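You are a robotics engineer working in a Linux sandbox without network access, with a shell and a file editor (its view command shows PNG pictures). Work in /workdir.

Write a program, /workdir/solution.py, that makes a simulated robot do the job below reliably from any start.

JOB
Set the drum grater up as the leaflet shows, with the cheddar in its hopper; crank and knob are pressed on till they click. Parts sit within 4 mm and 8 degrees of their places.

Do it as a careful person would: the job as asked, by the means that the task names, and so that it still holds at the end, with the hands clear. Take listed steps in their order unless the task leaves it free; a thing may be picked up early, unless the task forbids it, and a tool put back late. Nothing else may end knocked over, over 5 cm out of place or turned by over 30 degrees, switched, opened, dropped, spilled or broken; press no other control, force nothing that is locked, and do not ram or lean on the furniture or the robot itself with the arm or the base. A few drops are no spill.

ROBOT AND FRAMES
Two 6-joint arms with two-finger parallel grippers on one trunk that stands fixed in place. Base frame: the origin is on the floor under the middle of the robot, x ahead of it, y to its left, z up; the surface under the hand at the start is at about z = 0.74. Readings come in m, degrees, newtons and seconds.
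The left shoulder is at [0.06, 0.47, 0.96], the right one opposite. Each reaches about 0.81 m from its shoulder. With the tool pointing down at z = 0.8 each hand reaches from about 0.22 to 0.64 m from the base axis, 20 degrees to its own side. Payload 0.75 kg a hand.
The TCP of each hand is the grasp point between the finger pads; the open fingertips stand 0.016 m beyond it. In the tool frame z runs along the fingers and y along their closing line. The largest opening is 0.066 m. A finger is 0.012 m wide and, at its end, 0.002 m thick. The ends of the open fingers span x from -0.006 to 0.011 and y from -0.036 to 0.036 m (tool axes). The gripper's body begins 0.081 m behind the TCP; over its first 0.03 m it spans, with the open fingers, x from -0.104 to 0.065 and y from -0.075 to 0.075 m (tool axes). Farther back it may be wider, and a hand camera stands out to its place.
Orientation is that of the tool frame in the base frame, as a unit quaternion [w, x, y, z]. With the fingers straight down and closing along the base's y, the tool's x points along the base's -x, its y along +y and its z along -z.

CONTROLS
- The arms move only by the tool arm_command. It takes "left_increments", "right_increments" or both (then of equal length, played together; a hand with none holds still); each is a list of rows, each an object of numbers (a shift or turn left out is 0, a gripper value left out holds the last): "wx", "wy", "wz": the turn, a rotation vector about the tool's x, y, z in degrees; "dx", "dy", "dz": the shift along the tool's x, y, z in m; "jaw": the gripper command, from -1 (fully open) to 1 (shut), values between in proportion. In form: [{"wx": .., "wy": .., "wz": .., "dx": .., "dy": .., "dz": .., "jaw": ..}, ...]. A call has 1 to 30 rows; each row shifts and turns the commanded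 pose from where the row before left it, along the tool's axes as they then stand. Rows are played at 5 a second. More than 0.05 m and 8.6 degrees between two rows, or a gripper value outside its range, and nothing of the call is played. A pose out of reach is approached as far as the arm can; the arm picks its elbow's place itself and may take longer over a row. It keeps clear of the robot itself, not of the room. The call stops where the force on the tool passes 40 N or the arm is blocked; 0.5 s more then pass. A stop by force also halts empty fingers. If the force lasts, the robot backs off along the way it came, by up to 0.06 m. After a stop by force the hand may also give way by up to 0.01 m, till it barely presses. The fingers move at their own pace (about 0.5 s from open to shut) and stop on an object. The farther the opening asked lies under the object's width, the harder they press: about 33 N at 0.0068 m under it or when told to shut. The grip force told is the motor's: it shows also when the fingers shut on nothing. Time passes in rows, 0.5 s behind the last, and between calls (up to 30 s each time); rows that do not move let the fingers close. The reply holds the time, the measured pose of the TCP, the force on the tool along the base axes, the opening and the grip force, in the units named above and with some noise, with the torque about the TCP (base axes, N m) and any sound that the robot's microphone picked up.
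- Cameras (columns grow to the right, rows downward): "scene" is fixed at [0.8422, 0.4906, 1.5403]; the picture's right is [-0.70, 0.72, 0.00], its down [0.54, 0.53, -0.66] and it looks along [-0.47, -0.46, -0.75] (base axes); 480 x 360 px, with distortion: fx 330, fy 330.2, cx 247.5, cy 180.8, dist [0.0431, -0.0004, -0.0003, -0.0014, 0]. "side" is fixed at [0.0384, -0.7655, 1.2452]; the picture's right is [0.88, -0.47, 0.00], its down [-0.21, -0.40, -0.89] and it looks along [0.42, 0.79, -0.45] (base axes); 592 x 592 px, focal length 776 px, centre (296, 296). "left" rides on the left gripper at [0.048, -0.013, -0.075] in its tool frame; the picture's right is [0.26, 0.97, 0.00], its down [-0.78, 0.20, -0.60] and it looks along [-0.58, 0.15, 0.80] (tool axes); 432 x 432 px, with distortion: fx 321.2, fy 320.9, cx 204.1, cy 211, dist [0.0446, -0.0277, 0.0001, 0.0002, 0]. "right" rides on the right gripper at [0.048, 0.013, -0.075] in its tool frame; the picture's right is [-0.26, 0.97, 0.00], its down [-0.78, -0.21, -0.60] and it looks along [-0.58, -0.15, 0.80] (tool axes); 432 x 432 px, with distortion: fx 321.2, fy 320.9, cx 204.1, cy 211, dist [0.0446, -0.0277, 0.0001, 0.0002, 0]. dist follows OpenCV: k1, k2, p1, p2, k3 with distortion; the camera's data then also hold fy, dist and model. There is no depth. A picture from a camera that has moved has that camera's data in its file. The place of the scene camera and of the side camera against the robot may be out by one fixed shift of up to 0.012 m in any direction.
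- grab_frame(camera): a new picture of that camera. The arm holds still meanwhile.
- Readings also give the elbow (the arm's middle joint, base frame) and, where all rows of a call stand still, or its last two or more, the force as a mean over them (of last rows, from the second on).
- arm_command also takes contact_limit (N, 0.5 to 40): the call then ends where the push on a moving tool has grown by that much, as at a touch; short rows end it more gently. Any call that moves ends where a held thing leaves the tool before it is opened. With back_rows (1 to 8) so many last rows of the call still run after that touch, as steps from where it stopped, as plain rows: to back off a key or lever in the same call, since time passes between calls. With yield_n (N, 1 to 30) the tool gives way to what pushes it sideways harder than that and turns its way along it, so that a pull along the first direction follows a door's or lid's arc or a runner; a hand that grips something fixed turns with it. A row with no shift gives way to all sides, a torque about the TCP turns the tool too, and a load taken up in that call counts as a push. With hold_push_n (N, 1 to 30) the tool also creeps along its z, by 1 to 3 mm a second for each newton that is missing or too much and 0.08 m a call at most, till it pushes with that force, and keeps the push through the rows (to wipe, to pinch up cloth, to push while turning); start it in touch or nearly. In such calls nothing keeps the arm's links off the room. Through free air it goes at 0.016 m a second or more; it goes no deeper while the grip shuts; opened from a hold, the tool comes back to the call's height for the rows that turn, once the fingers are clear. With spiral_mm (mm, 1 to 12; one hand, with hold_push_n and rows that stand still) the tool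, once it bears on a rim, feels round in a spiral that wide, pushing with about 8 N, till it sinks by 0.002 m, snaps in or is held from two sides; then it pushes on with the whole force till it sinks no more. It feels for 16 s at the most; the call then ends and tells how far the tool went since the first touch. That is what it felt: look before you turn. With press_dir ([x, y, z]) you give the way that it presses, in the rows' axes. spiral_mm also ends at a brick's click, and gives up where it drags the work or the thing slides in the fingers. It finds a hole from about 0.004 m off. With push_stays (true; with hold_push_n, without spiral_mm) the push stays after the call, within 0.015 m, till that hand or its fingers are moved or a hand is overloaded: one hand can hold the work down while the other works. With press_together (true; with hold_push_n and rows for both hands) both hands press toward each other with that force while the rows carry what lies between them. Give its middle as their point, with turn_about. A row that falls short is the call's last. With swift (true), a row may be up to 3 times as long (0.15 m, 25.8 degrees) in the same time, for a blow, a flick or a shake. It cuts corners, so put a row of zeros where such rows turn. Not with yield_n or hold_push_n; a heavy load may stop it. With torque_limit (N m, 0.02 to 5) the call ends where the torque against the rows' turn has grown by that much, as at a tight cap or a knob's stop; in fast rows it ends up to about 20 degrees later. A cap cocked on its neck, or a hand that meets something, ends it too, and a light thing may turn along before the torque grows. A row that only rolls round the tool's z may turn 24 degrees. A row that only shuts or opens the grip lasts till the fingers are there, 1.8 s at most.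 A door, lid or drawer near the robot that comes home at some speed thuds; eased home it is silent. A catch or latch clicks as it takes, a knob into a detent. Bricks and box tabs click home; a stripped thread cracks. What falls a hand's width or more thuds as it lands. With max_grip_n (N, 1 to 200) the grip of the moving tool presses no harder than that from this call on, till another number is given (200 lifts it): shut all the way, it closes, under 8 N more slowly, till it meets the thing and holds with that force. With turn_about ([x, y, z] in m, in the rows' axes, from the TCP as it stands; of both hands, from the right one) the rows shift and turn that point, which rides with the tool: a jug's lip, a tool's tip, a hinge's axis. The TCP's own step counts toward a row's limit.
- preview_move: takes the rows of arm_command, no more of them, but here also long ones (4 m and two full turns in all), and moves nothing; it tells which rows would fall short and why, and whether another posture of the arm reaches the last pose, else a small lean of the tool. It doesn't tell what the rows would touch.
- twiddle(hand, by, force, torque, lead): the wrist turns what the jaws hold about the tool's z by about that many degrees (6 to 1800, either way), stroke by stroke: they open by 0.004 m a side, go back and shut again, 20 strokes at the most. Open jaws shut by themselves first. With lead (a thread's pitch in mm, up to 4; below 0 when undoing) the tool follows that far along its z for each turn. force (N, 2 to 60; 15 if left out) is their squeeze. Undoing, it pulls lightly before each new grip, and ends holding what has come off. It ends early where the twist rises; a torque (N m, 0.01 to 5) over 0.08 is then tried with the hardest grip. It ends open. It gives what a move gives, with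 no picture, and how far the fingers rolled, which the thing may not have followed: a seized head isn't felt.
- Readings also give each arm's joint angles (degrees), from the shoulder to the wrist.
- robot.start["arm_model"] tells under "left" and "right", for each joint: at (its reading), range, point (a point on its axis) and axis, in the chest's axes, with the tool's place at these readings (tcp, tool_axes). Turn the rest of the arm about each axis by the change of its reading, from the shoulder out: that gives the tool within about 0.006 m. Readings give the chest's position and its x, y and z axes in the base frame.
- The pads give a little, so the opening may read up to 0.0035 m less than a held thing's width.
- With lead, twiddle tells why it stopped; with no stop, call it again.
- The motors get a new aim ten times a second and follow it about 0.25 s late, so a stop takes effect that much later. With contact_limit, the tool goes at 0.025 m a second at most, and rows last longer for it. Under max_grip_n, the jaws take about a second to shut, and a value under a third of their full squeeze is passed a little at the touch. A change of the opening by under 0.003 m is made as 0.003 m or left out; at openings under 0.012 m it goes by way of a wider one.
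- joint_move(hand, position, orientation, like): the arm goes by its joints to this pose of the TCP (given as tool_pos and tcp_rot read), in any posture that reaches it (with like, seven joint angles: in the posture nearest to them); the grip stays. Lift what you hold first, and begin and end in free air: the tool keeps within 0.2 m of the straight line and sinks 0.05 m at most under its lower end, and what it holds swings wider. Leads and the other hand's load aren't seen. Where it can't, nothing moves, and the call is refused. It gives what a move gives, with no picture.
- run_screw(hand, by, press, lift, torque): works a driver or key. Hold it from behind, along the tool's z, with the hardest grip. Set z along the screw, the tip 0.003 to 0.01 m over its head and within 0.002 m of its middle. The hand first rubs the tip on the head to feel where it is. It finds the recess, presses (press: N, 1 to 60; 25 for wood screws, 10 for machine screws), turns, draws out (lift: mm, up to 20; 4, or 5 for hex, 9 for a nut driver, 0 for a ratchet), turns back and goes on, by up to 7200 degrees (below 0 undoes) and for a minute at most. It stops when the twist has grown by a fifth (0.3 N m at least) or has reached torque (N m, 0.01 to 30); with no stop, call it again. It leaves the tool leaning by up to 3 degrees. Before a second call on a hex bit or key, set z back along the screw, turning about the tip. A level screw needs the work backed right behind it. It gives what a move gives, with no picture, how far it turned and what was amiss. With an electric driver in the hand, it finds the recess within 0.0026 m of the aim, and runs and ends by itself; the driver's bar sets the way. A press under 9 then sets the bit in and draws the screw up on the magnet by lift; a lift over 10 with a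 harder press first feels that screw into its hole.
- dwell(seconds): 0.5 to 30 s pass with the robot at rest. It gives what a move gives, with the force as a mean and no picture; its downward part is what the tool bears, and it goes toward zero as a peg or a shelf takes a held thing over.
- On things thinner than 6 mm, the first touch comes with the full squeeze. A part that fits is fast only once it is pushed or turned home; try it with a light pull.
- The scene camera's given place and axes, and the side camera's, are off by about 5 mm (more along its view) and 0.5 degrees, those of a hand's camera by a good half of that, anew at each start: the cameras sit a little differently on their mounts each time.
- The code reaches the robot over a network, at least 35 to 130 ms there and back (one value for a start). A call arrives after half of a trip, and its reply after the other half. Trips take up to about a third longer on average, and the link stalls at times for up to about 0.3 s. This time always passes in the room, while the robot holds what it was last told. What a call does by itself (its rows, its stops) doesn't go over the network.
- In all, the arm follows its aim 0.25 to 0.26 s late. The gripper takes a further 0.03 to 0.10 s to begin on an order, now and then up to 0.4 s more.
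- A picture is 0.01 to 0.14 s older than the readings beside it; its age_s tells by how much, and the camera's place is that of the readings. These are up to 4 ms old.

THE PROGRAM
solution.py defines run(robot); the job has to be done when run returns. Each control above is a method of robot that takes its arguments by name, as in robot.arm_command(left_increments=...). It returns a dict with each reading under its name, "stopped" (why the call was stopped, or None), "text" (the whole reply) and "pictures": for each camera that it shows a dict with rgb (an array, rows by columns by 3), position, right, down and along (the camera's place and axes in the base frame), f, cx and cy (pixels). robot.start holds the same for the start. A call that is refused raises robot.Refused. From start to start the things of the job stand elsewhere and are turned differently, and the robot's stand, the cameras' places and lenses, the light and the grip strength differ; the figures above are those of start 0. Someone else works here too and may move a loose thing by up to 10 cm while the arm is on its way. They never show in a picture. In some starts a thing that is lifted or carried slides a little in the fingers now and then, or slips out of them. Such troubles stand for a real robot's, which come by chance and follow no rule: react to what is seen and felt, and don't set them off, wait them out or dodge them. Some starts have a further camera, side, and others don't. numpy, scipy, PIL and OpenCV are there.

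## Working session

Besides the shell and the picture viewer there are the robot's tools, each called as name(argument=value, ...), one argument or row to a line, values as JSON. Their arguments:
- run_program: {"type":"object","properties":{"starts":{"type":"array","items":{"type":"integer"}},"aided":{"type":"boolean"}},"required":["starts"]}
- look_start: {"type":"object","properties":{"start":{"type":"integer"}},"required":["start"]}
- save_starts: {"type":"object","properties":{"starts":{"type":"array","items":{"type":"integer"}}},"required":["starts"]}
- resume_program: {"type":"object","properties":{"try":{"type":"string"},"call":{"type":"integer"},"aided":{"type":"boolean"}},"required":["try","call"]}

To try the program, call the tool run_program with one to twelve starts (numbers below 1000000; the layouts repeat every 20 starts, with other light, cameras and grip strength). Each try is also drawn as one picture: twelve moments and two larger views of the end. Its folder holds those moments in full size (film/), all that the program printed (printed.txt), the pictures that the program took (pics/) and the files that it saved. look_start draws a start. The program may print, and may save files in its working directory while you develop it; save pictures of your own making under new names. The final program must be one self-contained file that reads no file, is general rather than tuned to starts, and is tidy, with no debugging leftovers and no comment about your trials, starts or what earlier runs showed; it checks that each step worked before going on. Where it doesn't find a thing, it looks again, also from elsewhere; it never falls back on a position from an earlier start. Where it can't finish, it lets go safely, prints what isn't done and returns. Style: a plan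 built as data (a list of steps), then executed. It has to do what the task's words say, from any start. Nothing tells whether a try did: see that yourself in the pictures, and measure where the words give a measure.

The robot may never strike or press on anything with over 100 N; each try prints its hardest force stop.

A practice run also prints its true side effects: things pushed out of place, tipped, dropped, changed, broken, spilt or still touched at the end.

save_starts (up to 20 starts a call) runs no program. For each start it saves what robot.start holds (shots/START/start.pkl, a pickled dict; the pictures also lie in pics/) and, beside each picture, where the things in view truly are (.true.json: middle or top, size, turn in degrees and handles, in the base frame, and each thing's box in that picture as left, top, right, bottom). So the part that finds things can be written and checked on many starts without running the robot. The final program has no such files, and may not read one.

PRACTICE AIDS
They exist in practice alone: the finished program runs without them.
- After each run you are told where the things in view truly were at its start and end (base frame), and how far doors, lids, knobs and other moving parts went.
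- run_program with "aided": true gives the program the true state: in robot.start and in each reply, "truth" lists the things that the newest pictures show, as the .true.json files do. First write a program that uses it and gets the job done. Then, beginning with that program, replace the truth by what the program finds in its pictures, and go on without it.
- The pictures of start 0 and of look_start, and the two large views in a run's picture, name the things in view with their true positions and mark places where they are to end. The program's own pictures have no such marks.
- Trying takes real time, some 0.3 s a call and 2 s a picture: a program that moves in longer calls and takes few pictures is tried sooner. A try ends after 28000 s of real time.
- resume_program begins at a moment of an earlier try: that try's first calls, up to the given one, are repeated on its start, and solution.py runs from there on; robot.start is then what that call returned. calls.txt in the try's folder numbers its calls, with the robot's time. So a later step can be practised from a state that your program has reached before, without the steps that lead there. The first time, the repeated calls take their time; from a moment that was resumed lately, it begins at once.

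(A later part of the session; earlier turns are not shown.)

```bash
cd /workdir && cp -r src old/src_025 && cat src/f_find.py src/l_base.py; grep -n "^def \|^class " src/a_geom.py src/e_vision.py
```

```text
# ---------------------------------------------------------------- finding things

RANDOM = np.random.default_rng(0)
TABLE_GRID = np.mgrid[0.14:0.76:0.006, -0.8:0.86:0.006].transpose(1, 2, 0)
TABLE_AREA = TABLE_GRID.reshape(-1, 2)
SLABS = {'base': (RED, 0.090, 0.056, 0.025), 'left board': (WOOD, 0.135, 0.115, 0.012),
         'right board': (WOOD, 0.135, 0.115, 0.012)}


def beyond_slab(name, T, points):
    """How far each point lies outside the outline of a board or the base, seen from above."""
    _, a, b, radius = SLABS[name]
    d = np.abs((points[..., :2] - T[:2, 3]) @ T[:2, :2]) - (a - radius, b - radius)
    return np.linalg.norm(np.maximum(d, 0), axis=-1) + np.minimum(d.max(-1), 0) - radius


def floor_under(belief, points):
    floor = np.full(points.shape[:-1], TABLE_TOP)
    for name in SLABS:
        if name in belief:
            floor[beyond_slab(name, belief.pose(name), points) < 0] = BOARD_TOP
    return floor


def on_table(x, y, yaw):
    return pose(hinge(2, yaw), (x, y, TABLE_TOP))


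def find_slabs(belief, views):
    """Finds the boards and the base by their colours, and from their outlines the wrists' main errors."""
    votes, seen, rims = np.zeros((len(PALETTE), len(TABLE_AREA))), np.full(len(TABLE_AREA), 1.0), []
    for view in views:
        camera = belief.pose(view.camera, view.stances)
        kinds = np.array([TABLE, WOOD, RED, BLUE, BLACK])
        depth, paint = view.render(belief, SHAPES)
        likeliest = np.where(view.misfit[kinds].min(0) < 12, kinds[view.misfit[kinds].argmin(0)], BLACK)
        paint = np.where((paint == TABLE) & (depth < 0.8), likeliest, -1).reshape(view.size[::-1] // COARSE)
        uv = view.project(apply(inv(camera), np.c_[TABLE_AREA, np.full(len(seen), BOARD_TOP)]))
        index = np.flatnonzero(view.shows(uv))
        found = paint[tuple((uv[index] / COARSE).astype(int).T[::-1])]
        votes[found[found >= 0], index[found >= 0]] += 1
        seen[index[found >= 0]] += 1
        table = cv2.dilate(cv2.erode(np.uint8(paint == TABLE), np.ones((3, 3))), np.ones((7, 7)))
        for colour in (WOOD, RED):
            area = cv2.morphologyEx(np.uint8(paint == colour), cv2.MORPH_OPEN, np.ones((4, 4)))
            rims.append((view, colour, view.grid[((area > cv2.erode(area, np.ones((3, 3)))) & (table > 0)).ravel()]))
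    guesses = []
    for name, (colour, *_) in SLABS.items():
        way = {'left board': 1, 'right board': -1}.get(name, 0)
        share = (votes[colour] / seen * (way * (TABLE_AREA[:, 1] - 0.05) >= 0)).reshape(TABLE_GRID.shape[:2])
        patch, yaws = TABLE_GRID[:61, :61] - TABLE_GRID[30, 30], np.radians(np.arange(-180, 0, 6))
        stamps = [beyond_slab(name, on_table(0, 0, yaw), patch) < 0 for yaw in yaws]
        cover = np.array([cv2.filter2D(share, -1, stamp / stamp.sum(), borderType=0).ravel() for stamp in stamps])
        if cover.max() < 0.2:
            raise Trouble(f'the {name} is not in sight')
        yaw, cell = np.unravel_index(cover.argmax(), cover.shape)
        guesses += [*TABLE_AREA[cell], yaws[yaw]]

    def misses(x, scale):
        for side, offsets in zip(SIDES, x[9:].reshape(2, 3)):
            belief.value[side, 'joints'] = np.r_[0, 0, 0, offsets]
        out = [x[9:] / (2 * DEG)]
        for view, colour, rays in rims:
            points = view.on_plane(belief.pose(view.camera, view.stances), TABLE_TOP + 6 * MM, rays)
            gaps = np.array([beyond_slab(name, on_table(*place), points)
                             for name, place in zip(SLABS, x[:9].reshape(3, 3)) if SLABS[name][0] == colour])
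            gap = np.take_along_axis(gaps, np.abs(gaps).argmin(0)[None], 0)[0]
            out.append(gap / np.hypot(gap, scale))
        return np.concatenate(out)

    def fit(x):
        room = np.r_[[0.05, 0.05, 0.5] * 3, [0.15] * 6]
        bounds = (x - room, x + room)
        for scale in (0.02, 0.008):
            result = least_squares(misses, x, args=(scale,), bounds=bounds, x_scale=room, max_nfev=10)
            x = result.x
        return result

    best = fit(np.r_[guesses, np.zeros(6)])
    for k in (5, 8):
        best = min(best, fit(best.x + np.pi / 2 * np.eye(15)[k]), key=lambda result: result.cost)
    misses(best.x, 0.01)
    for name, place in zip(SLABS, best.x[:9].reshape(3, 3)):
        belief.add(name, on_table(*place), spread((15, 15, 0.1), (0.02, 0.02, 4)))
    refine(belief, views, SLABS, (8, 5, 3, 2), learn=False)
    choose(belief, views, 'base', [belief.pose('base') @ pose(rot(2, a)) for a in (0, 180)],
           spread((5, 5, 0.1), (0.02, 0.02, 2)))


def find_table(belief, views):
    """Narrows the table's outline to where its colour shows."""
    votes, points = np.zeros(len(TABLE_AREA)), np.c_[TABLE_AREA, np.full(len(TABLE_AREA), TABLE_TOP)]
    for view in views:
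        uv = view.project(apply(inv(belief.pose(view.camera, view.stances)), points))
        index = np.flatnonzero(view.shows(uv))
        cell = (uv[index] // COARSE).astype(int) @ (1, view.size[0] // COARSE)
        bright = view.rgb[uv[index, 1].astype(int), uv[index, 0].astype(int), 2] * view.gain[2] > 65
        votes[index] += (view.render(belief)[1][cell] == TABLE) * ((bright & (view.misfit[TABLE, cell] < 8)) - 0.5)
    votes = votes.reshape(TABLE_GRID.shape[:2])
    near = votes[:, 70:-70].sum(1).cumsum().argmin()
    across = votes[near:].sum(0).cumsum()
    belief.table = np.array([TABLE_GRID[near, across.argmin()] + 0.012, (0.9, TABLE_GRID[0, across.argmax(), 1] - 0.012)])


def choose(belief, views, name, poses, sigma, parent=None, bonuses=None):
    """Fits a thing from each of some poses and takes the one that matches best; returns that match."""
    trials = []
    for T in poses:
        trial = belief.copy()
        trial.cov *= 1e-4
        trial.add(name, inv(trial.pose(parent)) @ T, np.zeros(6), parent)
        trial.loosen(name, sigma)
        trials.append((refine(trial, views, [name], (2, 1))[name][0], trial.value[name]))
    match, value = trials[np.argmax(np.array([t[0] for t in trials]) + (0 if bonuses is None else bonuses))]
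    belief.add(name, value, np.zeros(6), parent)
    belief.loosen(name, sigma)
    if len(poses) > 1: say('  choose', name, np.array([t[0] for t in trials]))  #DEV
    return match


class Search:
    """Rates many poses of one thing at a time against some views, by edges and colours."""

    def __init__(self, belief, views, name):
        self.belief, self.name, self.shape, self.scenes = belief, name, SHAPES[name], []
        for view in views:
            depth, paint = view.render(belief, [name])
            behind = np.where(paint >= 0, view.misfit[paint, np.arange(len(paint))], 2)
            evidence = np.tanh((np.minimum(behind, 10) - view.misfit) / 4).astype(np.float32)
            paint, ring = paint.reshape(view.size[::-1] // COARSE), np.ones((3, 3))
            plain = sum(cv2.erode(np.uint8(paint == colour), ring) for colour in (TABLE, WOOD)).ravel()
            self.scenes.append((view, inv(belief.pose(view.camera, view.stances)), depth, evidence, plain))

    def rate(self, poses, width):
        """Each pose's mean score, from about -1 to 1, over what shows of it."""
        shape, total, shown = self.shape, np.zeros(len(poses)), np.full(len(poses), 0.25)
        for view, to_camera, depth, evidence, plain in self.scenes:
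            T = (to_camera @ poses).astype(np.float32)
            centre = T[:, :3, :3] @ shape.middle.astype(np.float32) + T[:, :3, 3]
            index = np.flatnonzero(view.shows(view.project(centre), -60) & (centre[:, 2] < 0.55 + shape.radius))
            R, t = T[index, :3, :3], T[index, :3, 3:]
            aspect = (np.einsum('nij,ni->nj', R, centre[index]) @ ASPECTS.T).argmin(1)
            edges, skins = shape.aspects

            def place(points):
                points = R @ points.astype(np.float32).transpose(0, 2, 1)[aspect] + t
                return (*view.pixels(*points.transpose(1, 0, 2)), points[:, 2])

            def look_up(u, v, z):
                i, j = (np.clip(w + 0.5, 0, n - 1).astype(int) for w, n in zip((u, v), view.size.tolist()))
                cell = j // COARSE * (view.size[0] // COARSE) + i // COARSE
                return i, j, cell, (np.abs(i - u) < 1) & (np.abs(j - v) < 1) & (z < depth[cell] + 4 * MM)

            u, v, z = place(shape.edge[edges])
            u2, v2, _ = place(shape.edge[edges] + MM * shape.along[edges])
            way = np.round(np.arctan2(u2 - u, v - v2) * (BINS / np.pi)).astype(int) % BINS
            i, j, cell, seen = look_up(u, v, z)
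            seen = seen * (0.4 + 0.6 * plain[cell])
            score, share = (seen * view.ridges(width)[way, j, i]).mean(1) / 120, seen.mean(1)
            _, _, cell, seen = look_up(*place(shape.skin[skins]))
            score += 0.4 * share * (seen * evidence[shape.skin_paint[skins][aspect], cell]).sum(1) / (seen.sum(1) + 2)
            weight = 0.4 / np.maximum(centre[index, 2], 0.12)
            total[index] += weight * score
            shown[index] += weight * share
        return total / shown

    def settled(self, R, xy):
        """Poses of the thing turned by R, its middle over xy, lowered till it touches what is under it."""
        hull = np.vstack([self.shape.corners[::1 + len(self.shape.corners) // 80],
                          self.shape.edge[::1 + len(self.shape.edge) // 60]]) - self.shape.middle
        points = hull @ R.transpose(0, 2, 1)
        points[..., :2] += xy[:, None]
        floor = floor_under(self.belief, points)
        return stacked(R, np.c_[xy, (floor - points[..., 2]).max(1)] - R @ self.shape.middle)

    def spots(self, area, count):
        """The places in an area where colours and unexplained edges speak most for the thing."""
        total, shown = np.zeros(len(area)), np.full(len(area), 0.5)
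        points = np.c_[area, floor_under(self.belief, area) + 0.5 * self.shape.radius]
        paints, counts = np.unique(self.shape.skin_paint, return_counts=True)
        for view, to_camera, depth, evidence, plain in self.scenes:
            columns, rows = view.size // COARSE
            busy = cv2.resize(view.ridges(3).max(0).astype(np.float32) / 120, (columns, rows)).ravel() * plain
            image = busy + 0.7 * counts / counts.sum() @ evidence[paints]
            image = cv2.GaussianBlur(np.maximum(image, 0).reshape(rows, columns), (0, 0), 3)
            local = apply(to_camera, points)
            uv = view.project(local)
            index = np.flatnonzero(view.shows(uv) & (local[:, 2] < 0.65))
            cell = (uv[index] // COARSE).astype(int) @ (1, columns)
            seen = local[index, 2] < depth[cell] + 0.01
            total[index] += seen * np.sqrt(image.ravel()[cell])
            shown[index] += seen
        promise = total / shown
        self.promise = promise.copy()  #DEV
        for _ in range(count):
            if promise.max() > 0.65 * np.max(total / shown):
                spot = area[promise.argmax()]
                promise[np.linalg.norm(area - spot, axis=1) < 0.025] = 0
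                yield spot

    def resting(self, spot):
        """The best pose, with its score, for each way in which the thing may rest or lean near a spot."""
        for rest, lean in product(RESTS[self.name], (0, 0.25)):
            def poses(x):
                R = Rotation.from_rotvec(x[:, 3:] @ np.eye(3)[:2]) * Rotation.from_rotvec(x[:, 2:3] * Z)
                return self.settled(R.as_matrix() @ rest, x[:, :2])

            x = RANDOM.normal(size=(1000, 5)) * (8 * MM, 8 * MM, 9, lean, lean) + (*spot, 0, 0, 0)
            stride = np.array([4 * MM, 4 * MM, 8 * MM / self.shape.radius, lean / 2, lean / 2])
            for keep, width in ((20, 3), (12, 3), (8, 3), (4, 3), (3, 1), (2, 1)):
                x = x[np.argsort(-self.rate(poses(x), width))[:keep]]
                x = np.vstack([x, np.repeat(x, 240 // keep, 0) + RANDOM.normal(size=(240, 5)) * stride])
                stride *= 0.7
            scores = self.rate(poses(x), 1)
            yield scores.max() - 0.1 * lean, poses(x)[scores.argmax()]

    def near(self, T, cov):
        """The best pose within a covariance (of twists at the thing's middle) round T, with its score."""
        values, axes = np.linalg.eigh(cov)
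        root, centre = adjoint(pose(T[:3, :3])) @ axes * np.sqrt(np.maximum(values, 0)), middle(self.name, T)

        def poses(x):
            d = x @ root.T
            R = Rotation.from_rotvec(d[:, 3:]).as_matrix() @ T[:3, :3]
            return stacked(R, centre + d[:, :3] - R @ self.shape.middle)

        x, stride = RANDOM.normal(size=(2500, 6)) * RANDOM.uniform(0, 1.5, (2500, 1)), 0.4
        for keep, width in ((40, 3), (20, 3), (10, 3), (5, 1), (2, 1), (1, 1)):
            scores = self.rate(poses(x), width) - 0.004 * (x ** 2).sum(1)
            x = x[np.argsort(-scores)[:keep]]
            x = np.vstack([x, np.repeat(x, 600 // keep, 0) + RANDOM.normal(size=(600, 6)) * stride])
            stride *= 0.6
        return scores.max(), poses(x[:1])[0]


def find_leaflet(belief, views):
    """Finds the leaflet, which faces the robot from behind the work."""
    search = Search(belief, views, 'leaflet')
    x, y, yaw = np.mgrid[0.56:0.82:0.01, -0.3:0.4:0.015, -0.36:0.37:0.06].reshape(3, -1)
    poses = stacked(Rotation.from_rotvec(yaw[:, None] * Z).as_matrix(), np.c_[x, y, np.full(len(x), TABLE_TOP)])
    sigma = spread((8, 8, 0.1), (0.02, 0.02, 2))
    found = [search.near(T, np.diag(sigma ** 2)) for T in poses[np.argsort(-search.rate(poses, 3))[:8]]]
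    choose(belief, views, 'leaflet', [max(found, key=lambda pair: pair[0])[1]], sigma)


def find_part(belief, views, name, area=TABLE_AREA):
    """Looks for a loose thing in an area and enters its best pose; returns its score."""
    belief.drop(name)
    search = Search(belief, views, name)
    found = []
    for spot in search.spots(area[belief.over_table(area, 0.01)], 6):
        found = sorted([*found, *search.resting(spot)], key=lambda pair: -pair[0])
        if found[0][0] > 0.62:
            break
    if not found:
        return 0
    found = sorted([*found, *search.resting(middle(name, found[0][1])[:2])], key=lambda pair: -pair[0])
    say('  found', name, np.array([f[0] for f in found[:4]]))  #DEV
    poses = []
    for score, T in found[:5]:
        if score > found[0][0] - 0.1:
            flips = [] if name in ('bowl', 'cheddar') else [rot(2 if name == 'barrel' else 0, 180)]
            poses += [T] + [T @ about(SHAPES[name].middle, R) for R in flips]
    choose(belief, views, name, poses, spread(3, 4), bonuses=0.5 * search.rate(np.array(poses), 3))
    return search.rate(belief.pose(name)[None], 1)[0]


def ground(belief, name):
    """Ties a thing to the level surface under it, if it is seen to rest flat on it."""
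    T, shape = belief.pose(name), SHAPES[name]
    up = max((rest[2] @ twin[:3, :3] for rest in RESTS[name] for twin in twins(name, 1)), key=lambda v: v @ T[2, :3])
    centre = middle(name, T)
    level = about(centre, cv2.Rodrigues(np.cross(T[:3, :3] @ up, Z))[0]) @ T
    level[2, 3] += floor_under(belief, centre[None])[0] - apply(level, shape.corners)[:, 2].min()
    if abs(middle(name, level)[2] - centre[2]) < 2.5 * MM and apart(level, T)[1] < 4:
        exact = abs(up[2]) > 0.99 or name in ('cheddar', 'post', 'hopper')
        belief.tie(name, level, shift(*centre), spread((99, 99, 0.2), (0.2, 0.2, 99)) * (1 if exact else 3))


# ---------------------------------------------------------------- the base

def plan_stroke(belief, goal):
    """The hand, the grasp and the base's poses for the stroke that takes the base farthest toward a goal."""
    T = belief.pose('base')
    way = delta(goal, T) * (1, 1, 0, 0, 0, 1)
    count = int(max(np.linalg.norm(way[:3]) / 0.015, abs(way[5]) / (8 * DEG))) + 1
    poses = np.array([nudged(T, way * k / count) for k in range(count + 1)])
    options = []
    for side, grasp in product(SIDES, grasps('base')):
        tools = poses @ grasp.tool
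        q = belief.joints_for(side, tools)
        costs = np.maximum(strain(q), strain(belief.joints_for(side, tools @ shift(0, 0, -BACK_OFF))))
        costs[1:][np.abs(np.diff(q, axis=0)).max(1) > 0.5] = np.inf
        costs = np.maximum.accumulate(costs) + 2 * tools[0, 2, 2] - 0.4 * np.arange(count + 1)
        options += [(costs[k], k, side, grasp) for k in range(1, count + 1) if costs[k] < np.inf and tools[0, 2, 2] < -0.5]
    rooms = {side: Room(belief, side, ('base', OTHER[side])) for side in SIDES}
    for _, k, side, grasp in sorted(options, key=lambda option: option[0]):
        if all(rooms[side].margin(U @ grasp.tool @ shift(0, 0, -back), opening(grasp.width)) > 6 * MM
               for U in poses[:k + 1] for back in (0, BACK_OFF)):
            say('stroke', side, k, count, (T @ grasp.tool)[:3, 2], way / spread(1, 1))  #DEV
            return side, grasp, poses[:k + 1]
    raise Trouble('the base is out of reach')


def drag(rig, side, poses):
    """Pulls the gripped base through some poses; the arm is soft, so it is kept taut and led on from where it has got to."""
    belief, arm = rig.belief, rig.arms[side]
    belief.hang('base', side)
    for _ in range(2 * len(poses) + 8):
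        here = belief.pose('base')
        left = delta(poses[-1], here) * (1, 1, 0, 0, 0, 1)
        steps = max(np.linalg.norm(left[:3]) / 0.012, abs(left[5]) / (6 * DEG))
        taut = arm.told - arm.q - lead(side, arm.q, 0)
        wrench = np.linalg.solve(jacobian(side, arm.q, here[:3, 3]).T, STIFFNESS * taut)
        say('   drag', left / spread(1, 1), delta(poses[-1], here)[2:5] / spread(1, 1)[2:5], np.degrees(taut), wrench, arm.force)  #DEV
        if steps < 0.7:
            break
        q = rig.line(side, tool_for(belief, 'base', nudged(here, left / max(steps, 1))))[-1]
        rig.send({side: np.linspace(arm.told, q + lead(side, q, 0) + 0.85 * taut, 4)[1:]})


def base_placed(rig, name):
    distance, angle = apart(workplace(rig.belief), rig.belief.pose(name))
    return distance < 0.018 and angle < 8 or seated(rig.belief, 'post')


def in_the_way(belief):
    """The loose parts that the base would meet on its way to the workplace."""
    T = belief.pose('base')
    poses = [nudged(T, delta(workplace(belief), T) * share) for share in np.linspace(0, 1, 20)]
    clouds = {name: apply(belief.pose(name), SHAPES[name].edge) for name in RESTS if belief.parent.get(name, '') is None}
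    return [name for name, cloud in clouds.items() if min(beyond_slab('base', U, cloud).min() for U in poses) < 4 * MM]


def place_base(rig, name):
    belief = rig.belief
    for other in [*filter(None, map(belief.load, SIDES)), *in_the_way(belief)]:
        put_aside(rig, other)
    for _ in range(6):
        if base_placed(rig, name):
            return
        side, grasp, poses = plan_stroke(belief, workplace(belief))
        seize(rig, side, name, grasp)
        try:
            drag(rig, side, poses)
        finally:
            T = belief.pose(name)
            belief.add(name, on_table(*T[:2, 3], np.arctan2(T[1, 0], T[0, 0])), spread((4, 4, 0.1), (0.02, 0.02, 4)))
            rig.relax(side)
            back_off(rig, side, OPEN)
            find_slab(rig, name)


src/a_geom.py:4:def rot(axis, degrees):
src/a_geom.py:10:def unit(v):
src/a_geom.py:15:def pose(R=None, p=(0, 0, 0)):
src/a_geom.py:23:def shift(x, y, z):
src/a_geom.py:27:def inv(T):
src/a_geom.py:31:def apply(T, points):
src/a_geom.py:35:def moved(T, by):
src/a_geom.py:41:def rotvec(R):
src/a_geom.py:49:def nudged(T, d):
src/a_geom.py:54:def delta(A, B):
src/a_geom.py:59:def apart(A, B):
src/a_geom.py:65:def skew(v):
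src/a_geom.py:69:def adjoint(T):
src/a_geom.py:77:def spread(mm, degrees):
src/a_geom.py:82:def about(point, R):
src/a_geom.py:87:def frame(p, z, y=None):
src/a_geom.py:94:def stacked(R, p):
src/a_geom.py:100:def sphere(n):
src/a_geom.py:110:class Piece:
src/a_geom.py:126:def rectangle(a, b):
src/a_geom.py:130:def circle(diameter, corners=36):
src/a_geom.py:135:def block(paint, a, b, z0, z1, at=(0, 0), axis=2, grow=0):
src/a_geom.py:139:def disc(paint, diameter, z0, z1, at=(0, 0), axis=2, grow=0, soft=False):
src/a_geom.py:144:def plate(paint, a, b, radius, z0, z1):
src/a_geom.py:152:def wedge(paint, low, high):
src/a_geom.py:158:class Shape:
src/e_vision.py:22:def tone(rgb):
src/e_vision.py:26:def unlikeness(tones, colours):
src/e_vision.py:32:class View:
src/e_vision.py:154:class Trace:
src/e_vision.py:210:def traces_in(belief, view, names, width):
src/e_vision.py:230:def refine(belief, views, names, widths=(2.5, 1.5, 1), learn=True):
```

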